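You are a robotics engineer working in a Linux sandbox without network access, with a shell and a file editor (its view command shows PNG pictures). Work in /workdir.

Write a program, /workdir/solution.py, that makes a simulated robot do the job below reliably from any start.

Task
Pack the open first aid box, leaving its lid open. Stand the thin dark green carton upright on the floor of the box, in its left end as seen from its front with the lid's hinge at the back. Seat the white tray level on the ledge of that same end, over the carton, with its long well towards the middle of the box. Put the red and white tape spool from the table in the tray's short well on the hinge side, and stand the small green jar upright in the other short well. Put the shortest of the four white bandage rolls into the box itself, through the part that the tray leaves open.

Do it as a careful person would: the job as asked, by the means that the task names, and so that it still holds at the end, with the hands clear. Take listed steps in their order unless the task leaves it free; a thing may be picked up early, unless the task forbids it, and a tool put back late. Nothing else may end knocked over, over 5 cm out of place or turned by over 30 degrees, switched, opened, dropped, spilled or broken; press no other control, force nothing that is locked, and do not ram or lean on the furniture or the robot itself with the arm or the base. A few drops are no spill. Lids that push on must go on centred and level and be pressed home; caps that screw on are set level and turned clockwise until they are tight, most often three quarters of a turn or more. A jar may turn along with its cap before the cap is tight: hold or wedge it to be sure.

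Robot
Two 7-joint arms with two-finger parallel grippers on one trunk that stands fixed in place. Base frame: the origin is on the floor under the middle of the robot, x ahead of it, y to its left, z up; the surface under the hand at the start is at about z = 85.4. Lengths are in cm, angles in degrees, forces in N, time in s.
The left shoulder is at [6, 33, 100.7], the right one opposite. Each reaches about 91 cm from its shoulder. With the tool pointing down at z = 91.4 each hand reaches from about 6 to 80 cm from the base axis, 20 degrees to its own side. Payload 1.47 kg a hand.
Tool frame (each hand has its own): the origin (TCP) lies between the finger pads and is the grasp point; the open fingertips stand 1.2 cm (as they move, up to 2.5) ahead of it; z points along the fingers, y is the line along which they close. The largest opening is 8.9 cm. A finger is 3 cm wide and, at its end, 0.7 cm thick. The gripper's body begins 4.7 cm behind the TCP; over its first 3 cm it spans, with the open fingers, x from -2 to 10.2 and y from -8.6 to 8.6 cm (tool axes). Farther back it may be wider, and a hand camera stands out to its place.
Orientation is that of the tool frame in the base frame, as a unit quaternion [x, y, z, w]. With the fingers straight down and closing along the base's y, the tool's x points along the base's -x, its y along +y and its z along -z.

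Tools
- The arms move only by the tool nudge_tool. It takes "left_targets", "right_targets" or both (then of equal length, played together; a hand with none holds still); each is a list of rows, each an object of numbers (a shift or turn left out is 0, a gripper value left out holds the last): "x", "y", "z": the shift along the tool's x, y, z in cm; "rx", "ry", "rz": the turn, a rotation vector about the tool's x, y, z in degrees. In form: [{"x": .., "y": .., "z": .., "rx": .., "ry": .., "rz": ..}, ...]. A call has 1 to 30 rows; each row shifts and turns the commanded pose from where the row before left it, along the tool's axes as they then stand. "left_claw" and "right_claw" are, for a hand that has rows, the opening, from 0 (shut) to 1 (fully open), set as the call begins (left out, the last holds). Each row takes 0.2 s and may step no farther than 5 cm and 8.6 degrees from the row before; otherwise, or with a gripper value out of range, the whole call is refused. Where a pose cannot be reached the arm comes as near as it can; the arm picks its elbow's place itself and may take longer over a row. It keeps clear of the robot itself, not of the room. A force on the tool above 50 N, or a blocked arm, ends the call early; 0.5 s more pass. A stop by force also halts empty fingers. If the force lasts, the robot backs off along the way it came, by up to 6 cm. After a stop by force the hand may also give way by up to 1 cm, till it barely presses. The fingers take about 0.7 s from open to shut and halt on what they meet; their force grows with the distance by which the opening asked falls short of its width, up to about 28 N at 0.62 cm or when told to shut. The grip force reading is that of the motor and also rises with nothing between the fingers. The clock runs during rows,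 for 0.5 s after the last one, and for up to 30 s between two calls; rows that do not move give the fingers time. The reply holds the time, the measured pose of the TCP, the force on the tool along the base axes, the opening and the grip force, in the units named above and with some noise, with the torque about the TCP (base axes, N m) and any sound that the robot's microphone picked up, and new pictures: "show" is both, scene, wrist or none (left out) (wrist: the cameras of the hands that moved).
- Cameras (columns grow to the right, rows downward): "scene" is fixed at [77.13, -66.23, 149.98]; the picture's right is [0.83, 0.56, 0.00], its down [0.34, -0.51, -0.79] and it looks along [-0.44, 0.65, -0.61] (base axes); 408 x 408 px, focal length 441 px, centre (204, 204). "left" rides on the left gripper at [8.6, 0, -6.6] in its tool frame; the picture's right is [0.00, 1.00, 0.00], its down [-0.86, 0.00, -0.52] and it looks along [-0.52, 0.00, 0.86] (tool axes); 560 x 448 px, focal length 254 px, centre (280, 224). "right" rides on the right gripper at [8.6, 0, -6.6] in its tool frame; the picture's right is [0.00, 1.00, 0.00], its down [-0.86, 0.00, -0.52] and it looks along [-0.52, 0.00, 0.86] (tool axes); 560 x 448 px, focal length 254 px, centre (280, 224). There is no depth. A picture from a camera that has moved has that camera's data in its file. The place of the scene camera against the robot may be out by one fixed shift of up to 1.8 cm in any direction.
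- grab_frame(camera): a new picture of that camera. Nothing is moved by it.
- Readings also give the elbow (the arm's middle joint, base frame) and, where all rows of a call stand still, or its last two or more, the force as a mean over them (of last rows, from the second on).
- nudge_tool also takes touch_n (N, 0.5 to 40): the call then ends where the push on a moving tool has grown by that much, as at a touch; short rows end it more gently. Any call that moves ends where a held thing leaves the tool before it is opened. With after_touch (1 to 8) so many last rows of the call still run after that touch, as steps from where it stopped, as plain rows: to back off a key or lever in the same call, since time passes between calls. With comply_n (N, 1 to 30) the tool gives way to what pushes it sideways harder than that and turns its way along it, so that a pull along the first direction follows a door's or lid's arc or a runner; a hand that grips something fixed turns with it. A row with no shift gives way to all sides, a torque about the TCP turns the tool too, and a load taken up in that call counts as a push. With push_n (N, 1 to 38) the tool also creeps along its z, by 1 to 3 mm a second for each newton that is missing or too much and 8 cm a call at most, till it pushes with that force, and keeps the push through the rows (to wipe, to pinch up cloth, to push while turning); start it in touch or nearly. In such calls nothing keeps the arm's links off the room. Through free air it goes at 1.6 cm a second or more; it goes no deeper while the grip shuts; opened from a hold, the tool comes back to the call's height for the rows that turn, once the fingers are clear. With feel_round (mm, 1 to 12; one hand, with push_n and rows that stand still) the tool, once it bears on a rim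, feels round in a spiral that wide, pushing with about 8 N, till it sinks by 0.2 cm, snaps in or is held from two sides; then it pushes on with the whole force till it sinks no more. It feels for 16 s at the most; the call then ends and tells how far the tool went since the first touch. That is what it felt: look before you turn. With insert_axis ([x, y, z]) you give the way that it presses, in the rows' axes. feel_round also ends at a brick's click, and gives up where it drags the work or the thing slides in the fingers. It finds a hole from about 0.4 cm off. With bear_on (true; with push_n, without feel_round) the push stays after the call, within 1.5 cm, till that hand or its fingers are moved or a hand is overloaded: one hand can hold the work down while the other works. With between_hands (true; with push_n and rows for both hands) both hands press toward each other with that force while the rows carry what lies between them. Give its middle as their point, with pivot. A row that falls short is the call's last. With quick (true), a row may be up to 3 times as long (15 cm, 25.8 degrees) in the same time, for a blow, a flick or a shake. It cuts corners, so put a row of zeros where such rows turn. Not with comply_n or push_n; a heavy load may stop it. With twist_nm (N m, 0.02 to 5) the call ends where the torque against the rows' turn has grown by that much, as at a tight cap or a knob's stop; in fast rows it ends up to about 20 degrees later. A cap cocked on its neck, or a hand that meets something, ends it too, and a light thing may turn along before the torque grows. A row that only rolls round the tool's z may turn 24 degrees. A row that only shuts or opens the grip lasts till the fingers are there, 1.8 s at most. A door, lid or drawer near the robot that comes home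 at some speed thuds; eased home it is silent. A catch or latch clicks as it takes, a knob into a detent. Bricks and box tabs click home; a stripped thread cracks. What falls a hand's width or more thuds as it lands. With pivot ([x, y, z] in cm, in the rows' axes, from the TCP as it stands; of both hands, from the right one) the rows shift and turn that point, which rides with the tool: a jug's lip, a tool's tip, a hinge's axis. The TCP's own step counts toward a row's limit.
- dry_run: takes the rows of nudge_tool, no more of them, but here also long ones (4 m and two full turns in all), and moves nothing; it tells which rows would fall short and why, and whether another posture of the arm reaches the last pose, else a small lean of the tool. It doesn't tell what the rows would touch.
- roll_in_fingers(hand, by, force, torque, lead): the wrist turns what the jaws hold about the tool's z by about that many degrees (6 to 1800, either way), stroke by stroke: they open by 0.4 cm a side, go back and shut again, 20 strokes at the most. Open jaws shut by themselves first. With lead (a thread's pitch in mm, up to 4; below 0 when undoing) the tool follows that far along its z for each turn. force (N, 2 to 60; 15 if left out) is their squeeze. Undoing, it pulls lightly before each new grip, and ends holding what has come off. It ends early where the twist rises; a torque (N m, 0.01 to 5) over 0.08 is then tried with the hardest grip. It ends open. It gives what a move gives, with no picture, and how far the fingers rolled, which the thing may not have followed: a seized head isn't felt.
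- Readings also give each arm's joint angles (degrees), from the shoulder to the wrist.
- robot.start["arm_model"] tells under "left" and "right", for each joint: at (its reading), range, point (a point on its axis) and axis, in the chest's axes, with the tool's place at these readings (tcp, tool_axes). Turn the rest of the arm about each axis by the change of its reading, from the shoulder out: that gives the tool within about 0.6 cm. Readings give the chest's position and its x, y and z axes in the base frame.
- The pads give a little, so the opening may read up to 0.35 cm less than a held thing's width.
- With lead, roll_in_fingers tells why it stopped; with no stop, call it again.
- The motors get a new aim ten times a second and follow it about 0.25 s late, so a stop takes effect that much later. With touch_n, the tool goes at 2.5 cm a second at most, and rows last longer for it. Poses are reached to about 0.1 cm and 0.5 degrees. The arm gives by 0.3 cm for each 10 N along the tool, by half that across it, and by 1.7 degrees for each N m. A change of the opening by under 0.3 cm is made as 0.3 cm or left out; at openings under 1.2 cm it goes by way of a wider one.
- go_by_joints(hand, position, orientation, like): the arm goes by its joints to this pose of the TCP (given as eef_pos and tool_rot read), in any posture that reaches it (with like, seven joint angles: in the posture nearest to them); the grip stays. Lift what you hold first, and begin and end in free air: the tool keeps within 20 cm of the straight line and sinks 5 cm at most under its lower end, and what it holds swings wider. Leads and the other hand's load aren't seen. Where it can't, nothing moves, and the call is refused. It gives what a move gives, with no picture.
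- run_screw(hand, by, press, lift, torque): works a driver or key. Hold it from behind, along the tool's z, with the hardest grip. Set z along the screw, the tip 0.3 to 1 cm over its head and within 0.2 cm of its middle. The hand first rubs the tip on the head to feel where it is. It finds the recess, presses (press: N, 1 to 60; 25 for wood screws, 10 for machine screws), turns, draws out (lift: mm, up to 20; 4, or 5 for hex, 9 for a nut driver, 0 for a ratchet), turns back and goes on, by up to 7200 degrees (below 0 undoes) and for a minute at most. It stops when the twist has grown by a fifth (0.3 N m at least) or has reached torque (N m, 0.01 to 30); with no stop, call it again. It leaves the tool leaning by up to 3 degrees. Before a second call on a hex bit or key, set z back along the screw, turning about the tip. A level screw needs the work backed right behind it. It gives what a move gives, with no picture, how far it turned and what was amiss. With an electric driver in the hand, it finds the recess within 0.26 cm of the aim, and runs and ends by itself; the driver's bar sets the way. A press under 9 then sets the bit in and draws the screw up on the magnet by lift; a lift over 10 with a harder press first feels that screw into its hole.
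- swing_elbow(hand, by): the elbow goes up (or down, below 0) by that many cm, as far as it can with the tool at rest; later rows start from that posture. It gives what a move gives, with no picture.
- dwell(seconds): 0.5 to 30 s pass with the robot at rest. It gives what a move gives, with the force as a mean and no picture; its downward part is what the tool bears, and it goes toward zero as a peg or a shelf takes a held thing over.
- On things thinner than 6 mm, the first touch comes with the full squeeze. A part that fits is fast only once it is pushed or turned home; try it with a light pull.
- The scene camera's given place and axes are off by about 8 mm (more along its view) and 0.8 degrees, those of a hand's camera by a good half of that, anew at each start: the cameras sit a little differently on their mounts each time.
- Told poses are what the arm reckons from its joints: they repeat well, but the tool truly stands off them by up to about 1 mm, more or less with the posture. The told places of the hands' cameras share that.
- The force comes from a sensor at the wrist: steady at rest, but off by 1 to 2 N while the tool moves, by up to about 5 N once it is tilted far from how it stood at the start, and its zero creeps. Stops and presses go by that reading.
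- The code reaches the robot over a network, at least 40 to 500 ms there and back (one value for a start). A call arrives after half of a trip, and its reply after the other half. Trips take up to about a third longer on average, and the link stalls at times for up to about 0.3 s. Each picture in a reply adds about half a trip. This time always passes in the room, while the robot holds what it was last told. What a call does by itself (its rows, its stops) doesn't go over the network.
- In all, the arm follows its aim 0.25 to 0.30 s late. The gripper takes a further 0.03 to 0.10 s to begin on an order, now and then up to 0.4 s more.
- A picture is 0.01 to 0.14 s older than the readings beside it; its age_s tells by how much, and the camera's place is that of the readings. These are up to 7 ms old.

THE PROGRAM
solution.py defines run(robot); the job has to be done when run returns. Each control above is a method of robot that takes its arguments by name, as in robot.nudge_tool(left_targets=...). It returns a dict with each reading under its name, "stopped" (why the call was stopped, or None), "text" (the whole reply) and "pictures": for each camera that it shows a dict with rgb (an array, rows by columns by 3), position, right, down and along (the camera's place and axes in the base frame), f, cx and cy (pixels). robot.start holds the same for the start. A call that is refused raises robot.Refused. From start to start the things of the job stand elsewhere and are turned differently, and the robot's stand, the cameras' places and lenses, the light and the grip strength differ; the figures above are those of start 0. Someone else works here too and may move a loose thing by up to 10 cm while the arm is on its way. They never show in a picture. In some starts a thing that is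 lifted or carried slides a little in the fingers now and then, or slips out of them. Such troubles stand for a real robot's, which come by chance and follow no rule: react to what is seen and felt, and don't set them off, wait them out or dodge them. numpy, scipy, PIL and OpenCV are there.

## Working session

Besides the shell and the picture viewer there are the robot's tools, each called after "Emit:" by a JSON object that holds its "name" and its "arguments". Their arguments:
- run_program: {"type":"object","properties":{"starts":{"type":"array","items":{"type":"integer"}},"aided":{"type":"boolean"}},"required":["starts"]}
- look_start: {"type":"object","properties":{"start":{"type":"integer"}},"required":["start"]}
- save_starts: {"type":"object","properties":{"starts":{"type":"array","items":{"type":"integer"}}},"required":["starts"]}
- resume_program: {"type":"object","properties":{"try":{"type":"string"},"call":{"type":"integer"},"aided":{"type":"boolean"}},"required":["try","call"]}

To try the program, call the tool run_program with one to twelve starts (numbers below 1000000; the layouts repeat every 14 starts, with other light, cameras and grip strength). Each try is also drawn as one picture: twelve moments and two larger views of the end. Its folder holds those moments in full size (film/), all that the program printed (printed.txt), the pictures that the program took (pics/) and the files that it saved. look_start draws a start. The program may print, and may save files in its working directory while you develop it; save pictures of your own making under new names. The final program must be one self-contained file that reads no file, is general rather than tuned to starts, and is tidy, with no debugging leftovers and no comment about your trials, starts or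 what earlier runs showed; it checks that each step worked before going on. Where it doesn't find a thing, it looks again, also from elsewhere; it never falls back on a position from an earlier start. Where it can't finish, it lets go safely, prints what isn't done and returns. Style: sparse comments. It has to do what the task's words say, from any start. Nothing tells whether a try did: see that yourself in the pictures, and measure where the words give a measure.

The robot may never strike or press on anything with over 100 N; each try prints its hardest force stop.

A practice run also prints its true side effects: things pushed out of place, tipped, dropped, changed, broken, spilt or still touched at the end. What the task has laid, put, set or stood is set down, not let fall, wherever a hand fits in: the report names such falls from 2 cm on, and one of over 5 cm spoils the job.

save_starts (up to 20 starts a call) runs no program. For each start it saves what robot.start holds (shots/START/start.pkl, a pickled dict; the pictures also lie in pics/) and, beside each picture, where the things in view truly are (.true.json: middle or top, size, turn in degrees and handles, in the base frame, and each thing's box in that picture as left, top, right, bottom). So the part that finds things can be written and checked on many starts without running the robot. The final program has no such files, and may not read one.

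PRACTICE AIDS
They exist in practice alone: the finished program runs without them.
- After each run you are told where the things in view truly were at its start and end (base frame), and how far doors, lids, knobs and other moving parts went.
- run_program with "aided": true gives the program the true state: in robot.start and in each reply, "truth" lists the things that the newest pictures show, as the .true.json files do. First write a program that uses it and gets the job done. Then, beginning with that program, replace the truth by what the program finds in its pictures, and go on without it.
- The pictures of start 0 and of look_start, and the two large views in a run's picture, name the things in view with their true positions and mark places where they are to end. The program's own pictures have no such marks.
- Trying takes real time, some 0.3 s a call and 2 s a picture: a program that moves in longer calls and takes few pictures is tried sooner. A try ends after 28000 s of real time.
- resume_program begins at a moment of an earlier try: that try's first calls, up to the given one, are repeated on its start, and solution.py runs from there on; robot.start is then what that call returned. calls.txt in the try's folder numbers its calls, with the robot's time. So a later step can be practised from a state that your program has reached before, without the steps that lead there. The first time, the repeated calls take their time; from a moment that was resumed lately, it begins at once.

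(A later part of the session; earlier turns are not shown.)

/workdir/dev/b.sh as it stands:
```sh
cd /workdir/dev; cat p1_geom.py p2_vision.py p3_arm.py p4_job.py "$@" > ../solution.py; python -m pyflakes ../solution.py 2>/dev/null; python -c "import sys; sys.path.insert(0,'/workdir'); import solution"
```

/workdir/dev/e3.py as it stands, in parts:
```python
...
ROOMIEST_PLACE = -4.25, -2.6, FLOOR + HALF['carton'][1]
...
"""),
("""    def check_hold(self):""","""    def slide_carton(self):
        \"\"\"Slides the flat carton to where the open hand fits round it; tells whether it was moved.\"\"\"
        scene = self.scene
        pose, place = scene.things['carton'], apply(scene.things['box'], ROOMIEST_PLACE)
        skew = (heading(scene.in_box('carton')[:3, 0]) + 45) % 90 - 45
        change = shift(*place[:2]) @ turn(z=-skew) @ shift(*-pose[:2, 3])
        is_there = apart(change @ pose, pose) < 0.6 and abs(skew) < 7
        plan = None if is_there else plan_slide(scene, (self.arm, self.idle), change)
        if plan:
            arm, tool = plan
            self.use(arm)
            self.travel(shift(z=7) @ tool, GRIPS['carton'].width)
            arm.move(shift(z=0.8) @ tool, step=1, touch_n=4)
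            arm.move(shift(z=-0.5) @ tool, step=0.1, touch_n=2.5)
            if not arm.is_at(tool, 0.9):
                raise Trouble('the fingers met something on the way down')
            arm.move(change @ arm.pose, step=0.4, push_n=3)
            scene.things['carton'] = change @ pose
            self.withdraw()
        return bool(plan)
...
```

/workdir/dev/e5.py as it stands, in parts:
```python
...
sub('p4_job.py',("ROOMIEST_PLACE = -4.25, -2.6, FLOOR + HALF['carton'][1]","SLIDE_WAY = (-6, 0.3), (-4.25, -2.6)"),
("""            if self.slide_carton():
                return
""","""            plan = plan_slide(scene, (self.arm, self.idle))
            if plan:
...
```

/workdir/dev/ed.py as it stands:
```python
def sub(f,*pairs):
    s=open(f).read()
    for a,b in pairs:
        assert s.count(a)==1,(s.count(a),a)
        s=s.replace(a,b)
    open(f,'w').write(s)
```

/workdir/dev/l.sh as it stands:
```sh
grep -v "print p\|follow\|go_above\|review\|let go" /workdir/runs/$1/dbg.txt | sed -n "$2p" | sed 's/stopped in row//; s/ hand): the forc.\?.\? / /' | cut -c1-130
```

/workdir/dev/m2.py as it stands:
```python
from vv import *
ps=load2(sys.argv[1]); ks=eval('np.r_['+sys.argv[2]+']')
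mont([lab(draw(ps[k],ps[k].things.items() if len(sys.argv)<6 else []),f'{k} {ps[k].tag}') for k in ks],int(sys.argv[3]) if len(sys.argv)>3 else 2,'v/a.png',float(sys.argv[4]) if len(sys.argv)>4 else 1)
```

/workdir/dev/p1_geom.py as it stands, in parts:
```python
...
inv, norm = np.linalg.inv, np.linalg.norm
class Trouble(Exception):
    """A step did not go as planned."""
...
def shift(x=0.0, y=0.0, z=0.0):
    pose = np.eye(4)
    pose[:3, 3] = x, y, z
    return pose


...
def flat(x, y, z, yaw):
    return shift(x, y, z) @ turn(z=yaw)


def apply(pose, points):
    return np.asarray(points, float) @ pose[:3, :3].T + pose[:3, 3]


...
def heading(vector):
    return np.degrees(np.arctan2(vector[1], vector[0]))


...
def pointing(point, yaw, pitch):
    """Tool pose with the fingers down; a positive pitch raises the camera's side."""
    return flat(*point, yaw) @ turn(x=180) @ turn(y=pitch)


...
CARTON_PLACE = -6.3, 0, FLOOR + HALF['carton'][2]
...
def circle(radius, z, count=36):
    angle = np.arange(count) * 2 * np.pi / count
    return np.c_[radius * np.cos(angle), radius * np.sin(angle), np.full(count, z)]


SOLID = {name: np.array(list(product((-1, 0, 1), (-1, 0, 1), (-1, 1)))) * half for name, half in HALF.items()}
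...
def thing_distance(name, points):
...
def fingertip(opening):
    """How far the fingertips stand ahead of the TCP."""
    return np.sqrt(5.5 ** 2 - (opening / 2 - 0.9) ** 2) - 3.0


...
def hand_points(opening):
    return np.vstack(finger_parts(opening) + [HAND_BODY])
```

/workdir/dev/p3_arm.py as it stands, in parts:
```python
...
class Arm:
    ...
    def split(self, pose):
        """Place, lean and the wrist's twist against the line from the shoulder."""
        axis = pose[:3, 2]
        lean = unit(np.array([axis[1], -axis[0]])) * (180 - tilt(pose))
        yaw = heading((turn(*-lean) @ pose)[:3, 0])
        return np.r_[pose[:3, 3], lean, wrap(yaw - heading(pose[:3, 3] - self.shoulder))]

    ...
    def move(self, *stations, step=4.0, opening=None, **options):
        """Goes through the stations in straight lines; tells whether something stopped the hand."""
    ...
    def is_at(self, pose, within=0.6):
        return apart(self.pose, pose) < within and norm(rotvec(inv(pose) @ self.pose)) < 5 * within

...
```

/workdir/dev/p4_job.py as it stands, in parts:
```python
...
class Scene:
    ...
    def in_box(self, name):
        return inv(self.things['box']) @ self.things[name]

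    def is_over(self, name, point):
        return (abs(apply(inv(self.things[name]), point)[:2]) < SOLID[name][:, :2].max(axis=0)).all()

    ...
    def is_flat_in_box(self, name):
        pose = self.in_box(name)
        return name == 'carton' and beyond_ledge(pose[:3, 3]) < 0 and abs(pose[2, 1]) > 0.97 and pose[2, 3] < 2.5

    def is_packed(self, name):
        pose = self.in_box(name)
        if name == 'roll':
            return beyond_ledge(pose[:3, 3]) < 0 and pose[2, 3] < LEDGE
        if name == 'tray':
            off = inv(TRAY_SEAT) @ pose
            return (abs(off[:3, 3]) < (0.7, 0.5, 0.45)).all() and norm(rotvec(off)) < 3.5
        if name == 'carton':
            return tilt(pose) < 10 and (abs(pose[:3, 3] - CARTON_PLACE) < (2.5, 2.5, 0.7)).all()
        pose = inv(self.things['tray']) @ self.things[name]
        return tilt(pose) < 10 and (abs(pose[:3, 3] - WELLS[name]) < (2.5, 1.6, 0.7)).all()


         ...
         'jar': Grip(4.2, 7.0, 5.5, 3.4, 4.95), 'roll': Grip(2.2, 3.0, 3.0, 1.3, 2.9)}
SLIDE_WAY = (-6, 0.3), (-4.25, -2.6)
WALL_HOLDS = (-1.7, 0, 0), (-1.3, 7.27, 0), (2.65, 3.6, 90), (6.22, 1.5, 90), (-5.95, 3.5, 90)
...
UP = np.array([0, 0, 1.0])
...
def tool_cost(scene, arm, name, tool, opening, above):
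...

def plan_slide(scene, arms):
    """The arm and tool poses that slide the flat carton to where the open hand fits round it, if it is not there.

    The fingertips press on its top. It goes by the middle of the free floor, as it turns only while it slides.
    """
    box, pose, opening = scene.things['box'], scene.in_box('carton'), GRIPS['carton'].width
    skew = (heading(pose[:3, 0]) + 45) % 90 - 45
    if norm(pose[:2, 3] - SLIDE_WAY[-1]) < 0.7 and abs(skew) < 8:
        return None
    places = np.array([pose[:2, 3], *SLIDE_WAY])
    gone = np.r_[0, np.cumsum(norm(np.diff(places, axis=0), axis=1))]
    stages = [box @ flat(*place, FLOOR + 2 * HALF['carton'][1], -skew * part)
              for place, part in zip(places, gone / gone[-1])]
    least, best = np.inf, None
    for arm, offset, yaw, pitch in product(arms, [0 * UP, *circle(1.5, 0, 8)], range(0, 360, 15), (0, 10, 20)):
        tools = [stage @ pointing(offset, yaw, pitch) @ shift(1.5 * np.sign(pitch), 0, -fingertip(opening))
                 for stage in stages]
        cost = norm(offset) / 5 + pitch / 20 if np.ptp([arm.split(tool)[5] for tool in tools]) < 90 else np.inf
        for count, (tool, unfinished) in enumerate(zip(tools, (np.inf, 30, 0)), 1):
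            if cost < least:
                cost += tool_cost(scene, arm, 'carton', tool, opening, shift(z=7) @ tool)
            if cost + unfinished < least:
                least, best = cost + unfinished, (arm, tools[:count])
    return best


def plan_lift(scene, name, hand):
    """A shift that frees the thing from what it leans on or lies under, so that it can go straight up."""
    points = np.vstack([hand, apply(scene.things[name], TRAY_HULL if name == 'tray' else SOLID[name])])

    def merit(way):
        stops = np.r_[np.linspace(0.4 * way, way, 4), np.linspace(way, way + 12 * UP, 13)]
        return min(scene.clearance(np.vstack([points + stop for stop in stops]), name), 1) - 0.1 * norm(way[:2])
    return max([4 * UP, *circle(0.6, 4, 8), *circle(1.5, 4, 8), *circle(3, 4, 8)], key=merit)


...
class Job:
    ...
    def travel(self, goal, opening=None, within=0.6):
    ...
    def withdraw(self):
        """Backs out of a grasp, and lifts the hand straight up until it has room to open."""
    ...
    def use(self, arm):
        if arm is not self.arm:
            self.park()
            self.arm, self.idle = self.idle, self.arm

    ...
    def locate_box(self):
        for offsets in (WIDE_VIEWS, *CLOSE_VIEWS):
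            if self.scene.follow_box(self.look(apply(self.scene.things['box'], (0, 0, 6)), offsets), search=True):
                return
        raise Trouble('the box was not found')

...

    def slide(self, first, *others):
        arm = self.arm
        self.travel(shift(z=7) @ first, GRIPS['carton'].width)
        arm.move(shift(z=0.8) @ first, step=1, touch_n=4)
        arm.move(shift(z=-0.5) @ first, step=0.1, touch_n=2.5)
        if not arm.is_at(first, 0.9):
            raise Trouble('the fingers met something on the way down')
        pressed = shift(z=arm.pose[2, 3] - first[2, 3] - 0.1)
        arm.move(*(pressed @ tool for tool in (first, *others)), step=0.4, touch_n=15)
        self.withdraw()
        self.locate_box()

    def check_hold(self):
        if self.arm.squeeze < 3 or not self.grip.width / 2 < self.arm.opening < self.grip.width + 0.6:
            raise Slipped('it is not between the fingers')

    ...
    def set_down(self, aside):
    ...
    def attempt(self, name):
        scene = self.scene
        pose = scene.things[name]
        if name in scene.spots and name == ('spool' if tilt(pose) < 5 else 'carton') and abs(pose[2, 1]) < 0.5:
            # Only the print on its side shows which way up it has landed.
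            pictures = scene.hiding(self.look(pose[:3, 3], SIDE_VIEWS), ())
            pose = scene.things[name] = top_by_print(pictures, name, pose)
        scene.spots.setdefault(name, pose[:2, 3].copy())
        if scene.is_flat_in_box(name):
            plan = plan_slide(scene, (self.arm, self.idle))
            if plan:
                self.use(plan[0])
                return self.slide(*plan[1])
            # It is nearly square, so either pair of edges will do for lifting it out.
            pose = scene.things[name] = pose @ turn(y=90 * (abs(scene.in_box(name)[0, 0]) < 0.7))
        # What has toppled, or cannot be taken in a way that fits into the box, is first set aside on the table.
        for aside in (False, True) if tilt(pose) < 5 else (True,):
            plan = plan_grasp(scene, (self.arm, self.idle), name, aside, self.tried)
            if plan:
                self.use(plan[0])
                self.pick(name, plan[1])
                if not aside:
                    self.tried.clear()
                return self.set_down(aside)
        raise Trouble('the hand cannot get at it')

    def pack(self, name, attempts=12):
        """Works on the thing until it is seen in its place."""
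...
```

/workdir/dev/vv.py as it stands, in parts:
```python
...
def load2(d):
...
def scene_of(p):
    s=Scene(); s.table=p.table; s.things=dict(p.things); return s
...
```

Emit:
{"name": "run_program", "arguments": {"starts": [63,68,64,65,66], "aided": true}}

```text
start 63: the program ran to its end; ended at 260 s after 115 calls; force stops 0; side effects: lozenge carton was dropped, not set down; picture: runs/021_start63/film.png
truly, at the start (base frame, cm): dark green carton middle [38.2, 13.3, 87.8], turned -96.0 degrees; left end of the first aid box top [56.1, 1.5, 85.0], turned -96.0 degrees; white tray middle [30.5, 2.4, 86.3], turned -82.0 degrees; first aid box ledge top [56.1, 1.6, 93.9], turned -96.0 degrees; tape spool middle [44.4, -29.5, 86.1], turned -76.0 degrees; tray's back well top [33.8, 4.5, 85.0], turned -82.0 degrees; green balm jar middle [33.7, -20.4, 87.2], turned -96.0 degrees; tray's front well top [26.8, 3.5, 85.0], turned -82.0 degrees; short bandage roll middle [58.3, -30.2, 86.0]; first aid box middle [55.8, -4.7, 91.0], turned -96.0 degrees; balm jar lid middle [33.7, -20.4, 89.4], turned -96.0 degrees; red latch middle [71.5, -6.3, 112.9], turned to -20.0 degrees (shut 0.0, open 80.0); first aid box lid middle [70.9, -6.3, 103.9], turned to 115.0 degrees (shut 0.0, open 115.0)
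truly, at the end (base frame, cm): dark green carton middle [56.8, 1.5, 88.1], turned 173.0 degrees; left end of the first aid box top [56.7, 1.4, 85.0], turned -98.0 degrees; white tray middle [30.5, 2.4, 86.3], turned -82.0 degrees; first aid box ledge top [56.7, 1.5, 93.9], turned -98.0 degrees; tape spool middle [44.4, -29.5, 86.1], turned -76.0 degrees; tray's back well top [33.8, 4.5, 85.0], turned -82.0 degrees; green balm jar middle [33.7, -20.4, 87.2], turned -96.0 degrees; tray's front well top [26.8, 3.5, 85.0], turned -82.0 degrees; short bandage roll middle [58.3, -30.2, 86.0]; first aid box middle [56.2, -4.7, 91.0], turned -98.0 degrees; balm jar lid middle [33.7, -20.4, 89.4], turned -96.0 degrees; white tape cover middle [44.4, -29.5, 86.1], turned -76.0 degrees; gauze packet middle [50.8, -42.0, 85.2]; bandage roll middle [53.5, -33.0, 85.9]; bandage roll middle [63.6, -46.1, 85.9]
truly, parts that move: red latch turns from 0 (shut) to 80 (open) degrees: -20 at the start, -20 to -20 on the way, -20 at the end; first aid box lid turns from 0 (shut) to 115 (open) degrees: 115 at the start, 115 to 115 on the way, 115 at the end; red carrying handle turns from 0 (shut) to 90 (open) degrees: 0 at the start, 0 to 0.2 on the way, 0.2 at the end
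DROP carton flop [-5.6  0.1 18.6]
carton: dropped for the test
The box is packed.
time 259.6

start 68: the program ran to its end; ended at 311 s after 142 calls; force stops 0; side effects: none; picture: runs/021_start68/film.png
truly, at the start (base frame, cm): dark green carton middle [45.9, 11.4, 88.4], turned -96.0 degrees; left end of the first aid box top [63.8, -0.2, 85.6], turned -96.0 degrees; white tray middle [40.1, -9.0, 86.8], turned -171.0 degrees; first aid box ledge top [63.8, -0.1, 94.5], turned -96.0 degrees; tape spool middle [52.2, -31.4, 86.6], turned -76.0 degrees; tray's back well top [42.2, -12.2, 85.6], turned -171.0 degrees; green balm jar middle [41.5, -22.3, 87.8], turned -96.0 degrees; tray's front well top [41.2, -5.2, 85.6], turned -171.0 degrees; short bandage roll middle [66.2, -32.0, 86.5]; first aid box middle [63.5, -6.4, 91.6], turned -96.0 degrees; balm jar lid middle [41.5, -22.3, 90.0], turned -96.0 degrees; white tape cover middle [52.2, -31.4, 86.6], turned -76.0 degrees
truly, at the end (base frame, cm): dark green carton middle [63.2, 1.0, 88.7], turned -148.0 degrees; left end of the first aid box top [63.1, 1.1, 85.6], turned -98.0 degrees; white tray middle [40.1, -9.0, 86.8], turned -171.0 degrees; first aid box ledge top [63.2, 1.2, 94.5], turned -98.0 degrees; tape spool middle [52.2, -31.4, 86.6], turned -76.0 degrees; tray's back well top [42.2, -12.2, 85.6], turned -171.0 degrees; green balm jar middle [41.5, -22.3, 87.8], turned -96.0 degrees; tray's front well top [41.2, -5.2, 85.6], turned -171.0 degrees; short bandage roll middle [66.2, -32.0, 86.5]; first aid box middle [62.6, -5.1, 91.6], turned -98.0 degrees; balm jar lid middle [41.5, -22.3, 90.0], turned -96.0 degrees; white tape cover middle [52.2,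 -31.4, 86.6], turned -76.0 degrees; gauze packet middle [58.7, -43.8, 85.8]; bandage roll middle [61.3, -34.8, 86.5]
truly, parts that move: red latch turns from 0 (shut) to 80 (open) degrees: -20 at the start, -20 to -20 on the way, -20 at the end; first aid box lid turns from 0 (shut) to 115 (open) degrees: 115 at the start, 115 to 115 on the way, 115 at the end; red carrying handle turns from 0 (shut) to 90 (open) degrees: 0 at the start, 0 to 0.2 on the way, 0.2 at the end
DROP carton flop [-8.8 -4.4 18.4]
carton: dropped for the test
carton: the box is no longer where it was seen
The box is packed.
time 310.8

start 64: the program ran to its end; ended at 122 s after 59 calls; force stops 0; side effects: lozenge carton was dropped, not set down; picture: runs/021_start64/film.png
truly, at the start (base frame, cm): dark green carton middle [38.6, 21.0, 88.0], turned -98.0 degrees; left end of the first aid box top [57.9, 12.5, 85.2], turned -83.0 degrees; white tray middle [36.5, 7.8, 86.5], turned -16.0 degrees; first aid box ledge top [57.9, 12.6, 94.1], turned -83.0 degrees; tape spool middle [53.5, -20.4, 86.3], turned -63.0 degrees; tray's back well top [35.9, 11.6, 85.2], turned -16.0 degrees; green balm jar middle [41.0, -13.9, 87.4], turned -83.0 degrees; tray's front well top [34.0, 4.9, 85.2], turned -16.0 degrees; short bandage roll middle [67.2, -18.0, 86.2]; first aid box middle [59.0, 6.4, 91.2], turned -83.0 degrees; balm jar lid middle [41.0, -13.9, 89.6], turned -83.0 degrees; white tape cover middle [53.5, -20.4, 86.3], turned -63.0 degrees; red latch middle [74.7, 8.3, 113.1], turned to -20.0 degrees (shut 0.0, open 80.0); first aid box lid middle [74.1, 8.2, 104.1], turned to 115.0 degrees (shut 0.0, open 115.0); light blue carton middle [61.4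, 4.4, 88.5], turned -82.0 degrees; red carrying handle middle [74.2, 8.2, 101.4], turned to 0.0 degrees (shut 0.0, open 90.0)
truly, at the end (base frame, cm): dark green carton middle [59.8, 10.4, 88.3], turned -176.0 degrees; left end of the first aid box top [57.9, 12.5, 85.2], turned -83.0 degrees; white tray middle [36.5, 7.8, 86.5], turned -16.0 degrees; first aid box ledge top [57.9, 12.6, 94.1], turned -83.0 degrees; tape spool middle [53.5, -20.4, 86.3], turned -63.0 degrees; tray's back well top [35.9, 11.6, 85.2], turned -16.0 degrees; green balm jar middle [41.0, -13.9, 87.4], turned -83.0 degrees; tray's front well top [34.0, 4.9, 85.2], turned -16.0 degrees; short bandage roll middle [67.2, -18.0, 86.2]; first aid box middle [59.0, 6.4, 91.2], turned -83.0 degrees; balm jar lid middle [41.0, -13.9, 89.6], turned -83.0 degrees; white tape cover middle [53.5, -20.4, 86.3], turned -63.0 degrees; gauze packet middle [62.5, -31.2, 85.4]; bandage roll middle [63.1, -21.8, 86.1]
truly, parts that move: red latch turns from 0 (shut) to 80 (open) degrees: -20 at the start, -20 to -20 on the way, -20 at the end; first aid box lid turns from 0 (shut) to 115 (open) degrees: 115 at the start, 115 to 115 on the way, 115 at the end; red carrying handle turns from 0 (shut) to 90 (open) degrees: 0 at the start, 0 to 0 on the way, 0 at the end
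DROP carton flop [-6.7  0.1 18.6]
carton: dropped for the test
The box is packed.
time 121.7

start 65: the program ran to its end; ended at 293 s after 129 calls; force stops 0; side effects: none; picture: runs/021_start65/film.png
truly, at the start (base frame, cm): dark green carton middle [36.1, 19.5, 88.1], turned 30.0 degrees; left end of the first aid box top [56.7, 6.0, 85.3], turned -95.0 degrees; white tray middle [27.5, 6.0, 86.5], turned 146.0 degrees; first aid box ledge top [56.7, 6.1, 94.2], turned -95.0 degrees; tape spool middle [45.4, -25.2, 86.3], turned -75.0 degrees; tray's back well top [26.9, 2.2, 85.3], turned 146.0 degrees; green balm jar middle [34.6, -16.2, 87.5], turned -95.0 degrees; tray's front well top [30.8, 8.0, 85.3], turned 146.0 degrees; short bandage roll middle [59.4, -25.7, 86.2]; first aid box middle [56.5, -0.2, 91.3], turned -95.0 degrees; balm jar lid middle [34.6, -16.2, 89.7], turned -95.0 degrees; red latch middle [72.2, -1.6, 113.2], turned to -20.0 degrees (shut 0.0, open 80.0); white tape cover middle [45.4, -25.2, 86.3], turned -75.0 degrees; first aid box lid middle [71.6, -1.6, 104.2], turned to 115.0 degrees (shut 0.0, open 115.0); light blue carton middle [58.4, -2.6, 88.6], turned -94.0 degrees; red carrying handle middle [71.7, -1.6, 101.5], turned to 0.0 degrees (shut 0.0, open 90.0)
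truly, at the end (base frame, cm): dark green carton middle [56.8, 6.0, 88.4], turned 15.0 degrees; left end of the first aid box top [56.6, 6.1, 85.3], turned -95.0 degrees; white tray middle [27.5, 6.0, 86.5], turned 146.0 degrees; first aid box ledge top [56.6, 6.2, 94.2], turned -95.0 degrees; tape spool middle [45.4, -25.2, 86.3], turned -75.0 degrees; tray's back well top [26.9, 2.2, 85.3], turned 146.0 degrees; green balm jar middle [34.6, -16.2, 87.5], turned -95.0 degrees; tray's front well top [30.8, 8.0, 85.3], turned 146.0 degrees; short bandage roll middle [59.4, -25.7, 86.2]; first aid box middle [56.4, -0.1, 91.3], turned -95.0 degrees; white tape cover middle [45.4, -25.2, 86.3], turned -75.0 degrees; balm jar lid middle [34.6, -16.2, 89.7], turned -95.0 degrees; gauze packet middle [52.0, -37.6, 85.5]; bandage roll middle [54.6, -28.6, 86.2]; bandage roll middle [64.8, -41.5, 86.2]
truly, parts that move: red latch turns from 0 (shut) to 80 (open) degrees: -20 at the start, -20.1 to -20 on the way, -20.1 at the end; first aid box lid turns from 0 (shut) to 115 (open) degrees: 115 at the start, 115 to 115 on the way, 115 at the end; red carrying handle turns from 0 (shut) to 90 (open) degrees: 0 at the start, 0 to 0.2 on the way, 0.2 at the end
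DROP carton flop [-6.7 -0.  18.7]
carton: dropped for the test
The box is packed.
time 293.0

start 66: the program ran to its end; ended at 405 s after 243 calls; force stops 0; side effects: lozenge carton tipped; picture: runs/021_start66/film.png
truly, at the start (base frame, cm): dark green carton middle [38.1, 14.2, 88.9], turned -103.0 degrees; left end of the first aid box top [59.2, 4.8, 86.1], turned -90.0 degrees; white tray middle [30.5, -4.5, 87.4], turned 10.0 degrees; first aid box ledge top [59.2, 4.9, 95.1], turned -90.0 degrees; tape spool middle [50.7, -27.4, 87.2], turned -70.0 degrees; tray's back well top [28.3, -1.3, 86.1], turned 10.0 degrees; green balm jar middle [39.1, -19.4, 88.3], turned -90.0 degrees; tray's front well top [29.5, -8.2, 86.1], turned 10.0 degrees; short bandage roll middle [64.7, -26.6, 87.1]; first aid box middle [59.5, -1.4, 92.1], turned -90.0 degrees; balm jar lid middle [39.1, -19.4, 90.5], turned -90.0 degrees; white tape cover middle [50.7, -27.4, 87.2], turned -70.0 degrees
truly, at the end (base frame, cm): dark green carton middle [57.4, 8.2, 89.4], turned -76.0 degrees; left end of the first aid box top [59.2, 4.8, 86.1], turned -90.0 degrees; white tray middle [30.5, -4.5, 87.4], turned 10.0 degrees; first aid box ledge top [59.2, 4.9, 95.1], turned -90.0 degrees; tape spool middle [50.7, -27.4, 87.2], turned -70.0 degrees; tray's back well top [28.3, -1.3, 86.1], turned 10.0 degrees; green balm jar middle [39.1, -19.4, 88.3], turned -90.0 degrees; tray's front well top [29.5, -8.2, 86.1], turned 10.0 degrees; short bandage roll middle [64.7, -26.6, 87.1]; first aid box middle [59.5, -1.4, 92.1], turned -90.0 degrees; balm jar lid middle [39.1, -19.4, 90.5], turned -90.0 degrees; white tape cover middle [50.7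, -27.4, 87.2], turned -70.0 degrees; gauze packet middle [58.4, -39.1, 86.3]; bandage roll middle [60.2, -29.9, 87.0]
truly, parts that move: red latch turns from 0 (shut) to 80 (open) degrees: -20 at the start, -20 to -20 on the way, -20 at the end; first aid box lid turns from 0 (shut) to 115 (open) degrees: 115 at the start, 115 to 115 on the way, 115 at the end; red carrying handle turns from 0 (shut) to 90 (open) degrees: 0 at the start, 0 to 0.1 on the way, 0.1 at the end
DROP carton flop [-9.5 -6.5 18.4]
carton: dropped for the test
carton: the hand cannot get at it
carton: the hand cannot get at it
carton: the hand cannot get at it
carton: the hand cannot get at it
carton: the hand cannot get at it
carton: the hand cannot get at it
carton: the hand cannot get at it
carton: the hand cannot get at it
carton: the hand cannot get at it
carton: the hand cannot get at it
carton: the hand cannot get at it
FAILED the carton could not be packed
The box is packed.
time 404.5
```

```bash
cd /workdir/dev; sh l.sh 021_start68 6,26; sh l.sh 021_start63 6,10; sh l.sh 021_start65 6,11; sh l.sh 021_start66 6,7; python3 - <<'E'
from vv import *
ps=load2('021_start66')
for t in ps[12].truth:
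    if 'left end' in t['name'] or 'well' in t['name']: print({k:v for k,v in t.items() if k not in('box',)})
E
```

```text
[94s p16 cpu1.2] sight ('carton', 2, False)
[101s p18 cpu5.9] sight ('carton', 4, False)
[112s p20 cpu9.2] sight ('carton', 6, '[60.8, -1.39, 90.08] yaw -74.4 tilt 135.3')
[143s p25 cpu0.2] pick ('carton', 'left', '[61.28, -1.47, 94.28] yaw -74.2 tilt 179.8', 2.16, 16.8)
   STOP  13 (left carton [44.48, 8.97, 91.56] yaw 60.1 tilt 134.9 [0.1, -0.6, -0.2] [0.1, -0.5, 0.4] [0.04, 0.04, 0.03]
[171s p27 cpu0.4] sight ('carton', 2, '[45.99, 11.36, 88.41] yaw 60.0 tilt 90.0')
[200s p32 cpu0.2] pick ('carton', 'left', '[46.72, 12.63, 89.67] yaw 60.0 tilt 135.0', 2.16, 16.4)
   STOP  10 (left carton [45.26, 12.54, 89.55] yaw -60.0 tilt 134.8 [0.0, 0.1, -1.0] [0.2, 0.3, 0.1] [-0.01, -0.03, -0.01]
[225s p34 cpu0.4] sight ('carton', 2, '[45.84, 11.52, 88.41] yaw 120.0 tilt 0.0')
[234s p36 cpu0.1] pick ('carton', 'left', '[45.63, 11.89, 91.44] yaw -60.0 tilt 170.0', 2.16, 16.5)
   STOP  10 (left carton [45.65, 11.53, 91.5] yaw -20.1 tilt 170.0 [-0.3, -0.1, -0.6] [-0.1, -0.2, -0.1] [0.01, -0.01, 0.01]
[266s p41 cpu0.4] sight ('carton', 2, '[45.96, 11.4, 88.41] yaw -20.2 tilt 0.0')
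[276s p43 cpu0.1] pick ('carton', 'left', '[45.55, 11.54, 91.44] yaw -20.2 tilt 170.0', 2.16, 15.9)
   STOP  11 (left carton [62.99, 1.44, 91.76] yaw -57.9 tilt 169.9 [-0.3, 0.0, -0.6] [-0.3, 0.1, 0.2] [-0.01, -0.03, 0.01]
[297s p46 cpu1.6] sight ('carton', 2, '[63.27, 1.07, 88.71] yaw 122.1 tilt 0.0')
[304s p48 cpu0.8] sight ('tray', 2, '[40.16, -9.0, 86.9] yaw -171.3 tilt 0.0')
[304s p48 cpu0.0] sight ('spool', 2, False)
[304s p48 cpu0.2] sight ('jar', 2, '[41.54, -22.24, 88.03] yaw 0.7 tilt 0.0')
[87s p16 cpu1.4] sight ('carton', 2, '[54.04, 2.29, 86.2] yaw -74.3 tilt 90.0')
   STOP  12 (right None [54.57, 1.52, 90.15] yaw 143.4 tilt 160.1 [0.1, 0.1, -0.4] [-0.5, 0.2, 0.5] [-0.04, -0.06, 0.0]
[125s p20 cpu1.1] sight ('carton', 2, '[53.62, -0.04, 86.2] yaw -92.8 tilt 90.0')
[150s p22 cpu0.2] pick ('carton', 'left', '[52.61, -0.11, 87.81] yaw 173.2 tilt 173.3', 6.55, 15.9)
   STOP  11 (left carton [38.86, 14.04, 87.93] yaw 55.9 tilt 174.3 [0.4, 0.0, -0.8] [-0.2, 0.2, 0.4] [-0.02, 0.0, 0.0]
[93s p16 cpu1.2] sight ('carton', 2, '[58.86, 7.04, 86.31] yaw 95.5 tilt 90.0')
   STOP  10 (left None [58.08, 6.35, 90.23] yaw -140.3 tilt 169.8 [-0.5, 0.0, 0.2] [-0.5, -0.3, 0.8] [0.07, -0.07, 0.01]
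[124s p20 cpu1.2] sight ('carton', 2, False)
[130s p22 cpu2.2] sight ('carton', 4, '[54.18, 4.65, 86.01] yaw 74.5 tilt 90.0')
   STOP  10 (right None [53.81, 5.02, 90.41] yaw 129.6 tilt 159.8 [-0.2, 0.0, -0.1] [-0.2, -0.6, 0.6] [0.09, -0.02, -0.03]
[170s p26 cpu1.3] sight ('carton', 2, '[53.81, 4.27, 86.31] yaw 84.6 tilt 90.0')
[91s p16 cpu1.3] sight ('carton', 2, '[57.53, 8.15, 89.2] yaw 14.2 tilt 90.0')
[116s p23 cpu1.4] sight ('carton', 2, '[57.51, 8.27, 89.2] yaw 16.8 tilt 90.0')
{'name': 'left end of the first aid box', 'top': [59.2, 4.8, 86.1], 'size': [9.8, 11.6], 'yaw': -90.0}
{'name': "tray's back well", 'top': [28.3, -1.3, 86.1], 'size': [7.4, 6.2], 'yaw': 10.0}
{'name': "tray's front well", 'top': [29.5, -8.2, 86.1], 'size': [7.4, 6.2], 'yaw': 10.0}
```

```bash
cd /workdir/dev; cat > e7.py <<'E'
from ed import sub
s=open('p4_job.py').read()
a=s.index('def plan_slide'); b=s.index('def plan_lift')
s=s[:a]+'''def plan_slide(scene, arms):
    """Arm, opening and tool poses for sliding the carton to where the hand fits round it, if it is not there.

    The fingertips press on its top. Lying flat, it goes by the middle of the free floor, turning as it slides.
    """
    pose = scene.in_box('carton')
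    solid = apply(pose, SOLID['carton'])
    top = solid[solid[:, 2] > solid[:, 2].max() - 1].mean(axis=0)
    places, skew, opening, offsets = [top[:2], FREE_FLOOR], 0, 0, [0 * UP]
    if scene.is_flat_in_box('carton'):
        places, offsets = places + [ROOMIEST_PLACE], offsets + list(circle(1.5, 0, 8))
        skew, opening = (heading(pose[:3, 0]) + 45) % 90 - 45, 2.2
    if norm(places[0] - places[-1]) < 0.7 and abs(skew) < 8:
        return None
    gone = np.r_[0, np.cumsum(norm(np.diff(places, axis=0), axis=1))]
    stages = [scene.things['box'] @ flat(*place, top[2], -skew * part) for place, part in zip(places, gone / gone[-1])]
    least, best = np.inf, None
    for arm, offset, yaw, pitch in product(arms, offsets, range(0, 360, 15), (0, 10, 20)):
        tools = [stage @ pointing(offset, yaw, pitch) @ shift(1.5 * np.sign(pitch), 0, -fingertip(opening))
                 for stage in stages]
        cost = norm(offset) / 5 + pitch / 20 if np.ptp([arm.split(tool)[5] for tool in tools]) < 90 else np.inf
        for count, (tool, unfinished) in enumerate(zip(tools, (np.inf, 30, 0)), 1):
            if cost < least:
                cost += tool_cost(scene, arm, 'carton', tool, opening, shift(z=7) @ tool)
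            if cost + unfinished < least:
                least, best = cost + unfinished, (arm, opening, tools[:count])
    return best


'''+s[b:]
a=s.index('    def slide('); b=s.index('    def check_hold')
s=s[:a]+'''    def slide_carton(self):
        """Tells whether there was a way to slide it."""
        plan = plan_slide(self.scene, (self.arm, self.idle))
        if plan is None:
            return False
        arm, opening, tools = plan
        self.use(arm)
        self.travel(shift(z=7) @ tools[0], opening)
        arm.move(shift(z=1) @ tools[0], step=1, touch_n=4)
        arm.move(shift(z=-0.5) @ tools[0], step=0.1, touch_n=2.5)
        if not arm.is_at(tools[0], 1):
            raise Trouble('the fingers met something on the way down')
        pressed = shift(z=arm.pose[2, 3] - tools[0][2, 3] - 0.1)
        arm.move(*(pressed @ tool for tool in tools), step=0.4, touch_n=15)
        self.withdraw()
        self.locate_box()
        return True

'''+s[b:]
open('p4_job.py','w').write(s)
sub('p4_job.py',("SLIDE_WAY = (-6, 0.3), (-4.25, -2.6)","FREE_FLOOR, ROOMIEST_PLACE = (-6, 0.3), (-4.25, -2.6)"),
("""            plan = plan_slide(scene, (self.arm, self.idle))
            if plan:
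                self.use(plan[0])
                return self.slide(*plan[1])
""","""            if self.slide_carton():
                return
"""),
("""                return self.set_down(aside)
        raise Trouble('the hand cannot get at it')
""","""                return self.set_down(aside)
        if not (name == 'carton' and scene.is_over('box', pose[:3, 3]) and self.slide_carton()):
            raise Trouble('the hand cannot get at it')
"""),
("(abs(pose[:3, 3] - CARTON_PLACE) < (2.5, 2.5, 0.7)).all()","(abs(pose[:3, 3] - CARTON_PLACE) < (3, 3, 0.7)).all()"))
E
python3 e7.py; cat > pre.py <<'E'


def _prelude(job):
    job.scene.spots['carton']=np.array([38.,14.])
_pack=Job.pack
Job.pack=lambda self,n: n=='carton' and _pack(self,n)
E
sh b.sh dbg.py pre.py; grep -n "go_by_joints" ../runs/021_start66/calls.txt | head -5
```

```text
1:1 2.8 s go_by_joints
2:2 5.6 s go_by_joints
12:12 26.8 s go_by_joints
22:22 55.5 s go_by_joints
37:37 81.7 s go_by_joints
```

Emit:
{"name": "resume_program", "arguments": {"try": "021_start66", "call": 37, "aided": true}}

```text
start 66: the program ran to its end; ended at 552 s after 276 calls; force stops 0; side effects: lozenge carton tipped; picture: runs/022_start66/film.png
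truly, at the start (base frame, cm): dark green carton middle [38.1, 14.2, 88.9], turned -103.0 degrees; left end of the first aid box top [59.2, 4.8, 86.1], turned -90.0 degrees; white tray middle [30.5, -4.5, 87.4], turned 10.0 degrees; first aid box ledge top [59.2, 4.9, 95.1], turned -90.0 degrees; tape spool middle [50.7, -27.4, 87.2], turned -70.0 degrees; tray's back well top [28.3, -1.3, 86.1], turned 10.0 degrees; green balm jar middle [39.1, -19.4, 88.3], turned -90.0 degrees; tray's front well top [29.5, -8.2, 86.1], turned 10.0 degrees; short bandage roll middle [64.7, -26.6, 87.1]; first aid box middle [59.5, -1.4, 92.1], turned -90.0 degrees; balm jar lid middle [39.1, -19.4, 90.5], turned -90.0 degrees; white tape cover middle [50.7, -27.4, 87.2], turned -70.0 degrees
truly, at the end (base frame, cm): dark green carton middle [37.9, 13.9, 86.9], turned -159.0 degrees; left end of the first aid box top [59.1, 4.9, 86.1], turned -91.0 degrees; white tray middle [35.3, -8.3, 87.4], turned 9.0 degrees; first aid box ledge top [59.1, 5.0, 95.1], turned -91.0 degrees; tape spool middle [50.7, -27.4, 87.2], turned -70.0 degrees; tray's back well top [33.2, -5.1, 86.1], turned 9.0 degrees; green balm jar middle [39.1, -19.4, 88.3], turned -90.0 degrees; tray's front well top [34.3, -12.0, 86.1], turned 9.0 degrees; short bandage roll middle [64.7, -26.6, 87.1]; first aid box middle [59.4, -1.3, 92.1], turned -91.0 degrees; balm jar lid middle [39.1, -19.4, 90.5], turned -90.0 degrees; white tape cover middle [50.7, -27.4, 87.2], turned -70.0 degrees; gauze packet middle [58.4, -39.1, 86.3]; bandage roll middle [60.2, -29.9, 87.0]
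truly, parts that move: red latch turns from 0 (shut) to 80 (open) degrees: -20 at the start, -20.1 to -20 on the way, -20.1 at the end; first aid box lid turns from 0 (shut) to 115 (open) degrees: 115 at the start, 115 to 115 on the way, 115 at the end; red carrying handle turns from 0 (shut) to 90 (open) degrees: 0 at the start, 0 to 0.5 on the way, 0.5 at the end
carton: the fingers met something on the way down
carton: the fingers met something on the way down
carton: the fingers met something on the way down
carton: the fingers met something on the way down
carton: the fingers met something on the way down
carton: the fingers met something on the way down
carton: the fingers met something on the way down
carton: it slipped out of the fingers
Stopped: the carton could not be packed
Not packed: carton, tray, spool, jar, roll
time 552.3
```

```bash
cd /workdir/dev; d=$(ls ../runs | tail -1); echo $d; sh l.sh $d 3,22
```

```text
022_start66
[116s p8 cpu9.6] survey ['box', 'tray', 'spool', 'jar', 'roll', 'blue carton']
[136s p10 cpu0.0] sight ('carton', 2, False)
[140s p12 cpu1.0] sight ('carton', 2, '[57.47, 7.82, 88.94] yaw 14.2 tilt 90.0')
   STOP  7 (left None [57.48, 7.85, 95.15] yaw -75.3 tilt 179.8 [-0.1, 0.1, -0.2] [0.0, 0.2, 0.5] [0.04, 0.01, -0.01]
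[171s p19 cpu1.9] sight ('carton', 2, '[58.62, 7.51, 89.24] yaw 14.7 tilt 90.0')
   STOP  12 (left None [58.6, 7.5, 95.16] yaw -90.3 tilt 179.8 [0.0, -0.3, 0.1] [-0.2, 0.1, 0.9] [-0.01, 0.0, 0.0]
[204s p26 cpu1.8] sight ('carton', 2, '[58.61, 7.49, 89.24] yaw 15.0 tilt 90.0')
   STOP  10 (left None [58.65, 7.49, 95.14] yaw -90.2 tilt 179.9 [0.1, -0.1, -0.1] [0.0, -0.1, -0.1] [0.02, 0.01, 0.0]
[236s p33 cpu1.7] sight ('carton', 2, '[59.26, 5.58, 89.24] yaw 15.0 tilt 90.0')
   STOP  8 (left None [57.55, 5.59, 94.4] yaw 15.1 tilt 162.1 [0.0, 0.5, 0.0] [0.5, -0.6, 0.4] [0.07, 0.03, -0.02]
[271s p41 cpu1.6] sight ('carton', 2, '[59.3, 5.77, 89.24] yaw 17.4 tilt 90.0')
   STOP  6 (left None [58.63, 5.4, 94.03] yaw 15.1 tilt 171.1 [-0.1, 0.3, -0.1] [-0.2, 0.0, 0.5] [0.01, -0.01, 0.0]
[305s p49 cpu1.6] sight ('carton', 2, '[59.17, 5.67, 89.24] yaw 14.9 tilt 90.0')
   STOP  9 (left None [58.57, 5.37, 93.99] yaw 14.5 tilt 171.1 [-0.2, 0.5, -0.2] [0.0, 0.1, -0.1] [-0.03, 0.01, -0.01]
[338s p57 cpu1.4] sight ('carton', 2, '[59.18, 5.68, 89.24] yaw 14.9 tilt 90.0')
   STOP  6 (left None [58.58, 5.46, 94.03] yaw 14.9 tilt 170.9 [-0.1, 0.4, -0.1] [0.1, 0.0, -0.2] [0.0, 0.02, 0.0]
[371s p65 cpu1.5] sight ('carton', 2, '[59.25, 5.8, 89.24] yaw 17.4 tilt 90.0')
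   STOP  8 (left None [57.63, 5.59, 94.3] yaw 15.1 tilt 162.1 [-0.1, 0.4, -0.3] [0.2, -0.4, 0.4] [0.01, 0.02, -0.03]
[406s p73 cpu1.4] sight ('carton', 2, '[59.18, 5.72, 89.24] yaw 14.7 tilt 90.0')
   STOP  9 (left None [58.63, 5.44, 93.98] yaw 14.3 tilt 171.0 [-0.2, 0.2, -0.3] [0.1, 0.3, 0.0] [-0.05, 0.04, -0.01]
```

```bash
cd /workdir/dev; sh l.sh 022_start66 23,34; grep -n -B2 "STOP" ../runs/022_start66/dbg.txt | sed -n '13,19p' | cut -c1-220; cat > t41.py <<'E'
from vv import *
ps=load2('022_start66')
for k in (36,44):
    p=ps[k]; s=scene_of(p); print(p.tag,p.opening,p.tool[:3,3],s.table,s.things['box'][:3,3]); print(s.things['carton'])
    T=p.tool.copy(); T[:3,3]=[57.55, 5.59, 94.4] if k==36 else [58.63, 5.4, 94.03]
    for d in (0,.5,1,1.5,2,3):
        P=apply(T@shift(z=d),hand_points(p.opening)); print(d,{n:(round(float((q:=thing_distance(n,apply(inv(s.things[n]),P))).min()),2),hand_points(p.opening)[q.argmin()]) for n in ('box','carton','blue carton')})
E
python3 t41.py; python3 m2.py 022_start66 36,44 2 1
```

```text
[439s p81 cpu1.9] sight ('carton', 2, '[59.23, 5.75, 88.94] yaw 14.7 tilt 90.0')
   STOP  6 (left None [57.59, 5.67, 94.31] yaw 14.8 tilt 162.1 [0.1, 0.3, -0.2] [0.0, 0.1, 0.1] [-0.02, 0.0, -0.04]
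[473s p89 cpu1.7] sight ('carton', 2, '[59.27, 5.87, 89.24] yaw 17.1 tilt 90.0')
[496s p94 cpu0.2] pick ('carton', 'left', '[59.12, 5.35, 93.44] yaw -162.9 tilt 180.0', 2.15, 17.1)
   STOP  16 (left hand): the held  carton [40.77, 12.52, 108.89] yaw -108.6 tilt 179.9 [0.0, 0.4, -1.1] [-0.1, 0.5, 0.0] [-0.07, -
[518s p98 cpu0.4] sight ('carton', 2, '[37.12, 7.46, 86.94] yaw -119.6 tilt 90.0')
[532s p100 cpu0.2] pick ('carton', 'left', '[36.86, 7.61, 88.42] yaw -29.6 tilt 180.0', 6.47, 17.1)
   STOP  10 (left carton [38.0, 14.17, 88.58] yaw -100.1 tilt 179.9 [-0.2, 0.2, -1.0] [0.1, 0.4, -0.2] [-0.04, 0.04, 0.01]
[548s p102 cpu0.3] sight ('carton', 2, '[37.94, 13.86, 86.94] yaw 170.0 tilt 90.0')
19-   print p36 carton 3 [59.26, 5.58, 89.24] yaw 15.0 tilt 90.0
20-[249s p37 cpu0.0] follow ('carton', '[59.12, 5.56, 89.24] yaw 15.0 tilt 90.0')
21:   STOP stopped in row 8 (left hand): the force  None [57.55, 5.59, 94.4] yaw 15.1 tilt 162.1 [0.0, 0.5, 0.0] [0.5, -0.6, 0.4] [0.07, 0.03, -0.02]
--
24-   print p44 carton 3 [59.3, 5.77, 89.24] yaw 17.4 tilt 90.0
25-[285s p45 cpu0.0] follow ('carton', '[59.08, 5.63, 89.24] yaw 14.9 tilt 90.0')
26:   STOP stopped in row 6 (left hand): the force  None [58.63, 5.4, 94.03] yaw 15.1 tilt 171.1 [-0.1, 0.3, -0.1] [-0.2, 0.0, 0.5] [0.01, -0.01, 0.0]Traceback (most recent call last):
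  File "/workdir/dev/t41.py", line 4, in <module>
    p=ps[k]; s=scene_of(p); print(p.tag,p.opening,p.tool[:3,3],s.table,s.things['box'][:3,3]); print(s.things['carton'])
                                        ^^^^^^^^^
AttributeError: 'Picture' object has no attribute 'opening'
```

View /workdir/dev/v/a.png

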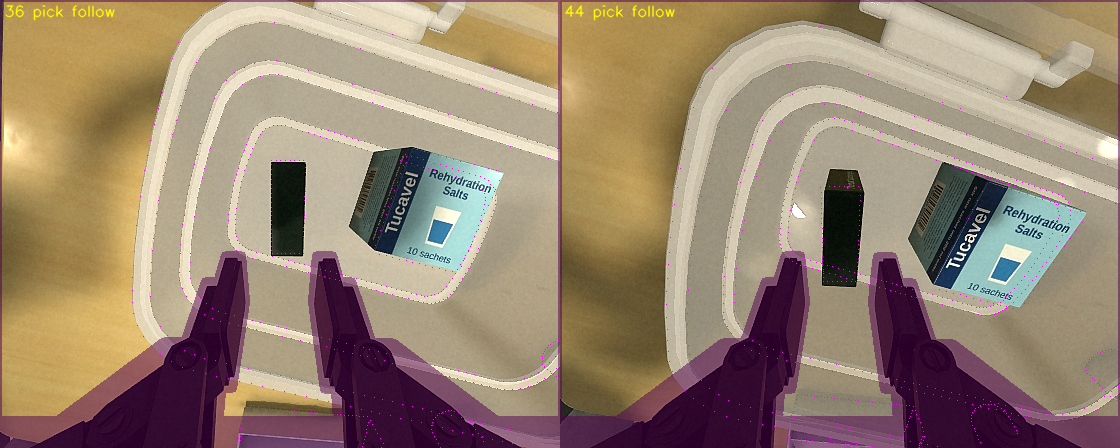

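```bash
cd /workdir/dev; sed -i 's/p.opening/3.5/g' t41.py; python3 t41.py; python3 - <<'E'
from vv import *
ps=load2('022_start66')
for t in ps[44].truth:
    if t['name'] in('dark green carton','first aid box','light blue carton','first aid box lid','red carrying handle'): print({k:v for k,v in t.items() if k in('name','centre','size','yaw','foot_top_z')})
E
```

```text
pick follow 3.5 [55.86  5.25 99.88] 85.86427570373486 [59.18 -1.47 85.86]
[[ 0.   -0.26  0.97 59.26]
 [ 0.    0.97  0.26  5.58]
 [-1.    0.    0.   89.24]
 [ 0.    0.    0.    1.  ]]
0 {'box': (0.01, array([ 0.8 , -5.77, -4.01])), 'carton': (0.21, array([1.5 , 1.75, 2.43])), 'blue carton': (3.14, array([-0.95,  3.15,  1.33]))}
0.5 {'box': (-0.01, array([ 0.8 , -5.77, -4.01])), 'carton': (0.21, array([1.5 , 1.75, 2.43])), 'blue carton': (3.18, array([-0.95,  3.15,  1.33]))}
1 {'box': (-0.04, array([ 0.8 , -5.77, -4.01])), 'carton': (0.21, array([1.5 , 1.75, 2.43])), 'blue carton': (3.16, array([-0.95,  3.15, -0.17]))}
1.5 {'box': (-0.06, array([ 0.8 , -5.77, -4.01])), 'carton': (0.21, array([1.5 , 1.75, 2.43])), 'blue carton': (3.06, array([-1.5 ,  3.55, -1.87]))}
2 {'box': (-0.08, array([ 0.8 , -5.77, -4.01])), 'carton': (0.21, array([1.5 , 1.75, 2.43])), 'blue carton': (2.85, array([-1.5 ,  3.55, -1.87]))}
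3 {'box': (-0.13, array([ 0.8 , -5.77, -4.01])), 'carton': (0.21, array([1.5 , 1.75, 2.43])), 'blue carton': (2.18, array([-0.8 ,  4.65, -3.07]))}
pick follow 3.5 [58.21  5.47 98.13] 85.86427570373486 [59.13 -1.49 85.86]
[[ 0.   -0.3   0.95 59.3 ]
 [ 0.    0.95  0.3   5.77]
 [-1.    0.    0.   89.24]
 [ 0.    0.    0.    1.  ]]
0 {'box': (0.27, array([ 0.8 , -5.77, -4.01])), 'carton': (0.53, array([ 1.5 , -1.75,  2.43])), 'blue carton': (2.91, array([-0.95,  3.15,  1.33]))}
0.5 {'box': (-0.12, array([-0.8 , -6.89, -4.96])), 'carton': (0.53, array([ 0.  , -1.75,  1.03])), 'blue carton': (2.93, array([-0.95,  3.15,  1.33]))}
1 {'box': (-0.36, array([-0.8 , -6.89, -4.96])), 'carton': (0.53, array([ 1.5 , -1.75,  1.03])), 'blue carton': (2.9, array([-0.95,  3.15, -0.17]))}
1.5 {'box': (-0.34, array([-0.8 , -6.89, -4.96])), 'carton': (0.53, array([ 1.5 , -1.75,  1.03])), 'blue carton': (2.67, array([-1.5 ,  3.55, -1.87]))}
2 {'box': (-0.33, array([-0.8 , -6.89, -4.96])), 'carton': (0.53, array([ 0.  , -1.75, -0.37])), 'blue carton': (2.48, array([-1.5 ,  3.55, -1.87]))}
3 {'box': (-0.3, array([-0.8 , -6.89, -4.96])), 'carton': (0.53, array([ 1.5 , -1.75, -0.37])), 'blue carton': (1.86, array([-0.8 ,  4.65, -3.07]))}
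{'name': 'dark green carton', 'centre': [59.1, 5.7, 89.4], 'size': [2.2, 6.6, 6.2], 'yaw': -75.0, 'foot_top_z': [86.1, 92.7]}
{'name': 'first aid box', 'centre': [59.5, -1.4, 92.1], 'size': [27.5, 18.2, 12.6], 'yaw': -90.0, 'foot_top_z': [85.8, 98.4]}
{'name': 'light blue carton', 'centre': [61.6, -3.6, 89.4], 'size': [6.2, 7.0, 6.6], 'yaw': -89.0, 'foot_top_z': [86.1, 92.7]}
{'name': 'red carrying handle', 'centre': [74.8, -1.4, 102.3]}
{'name': 'first aid box lid', 'centre': [74.7, -1.4, 105.1]}
```

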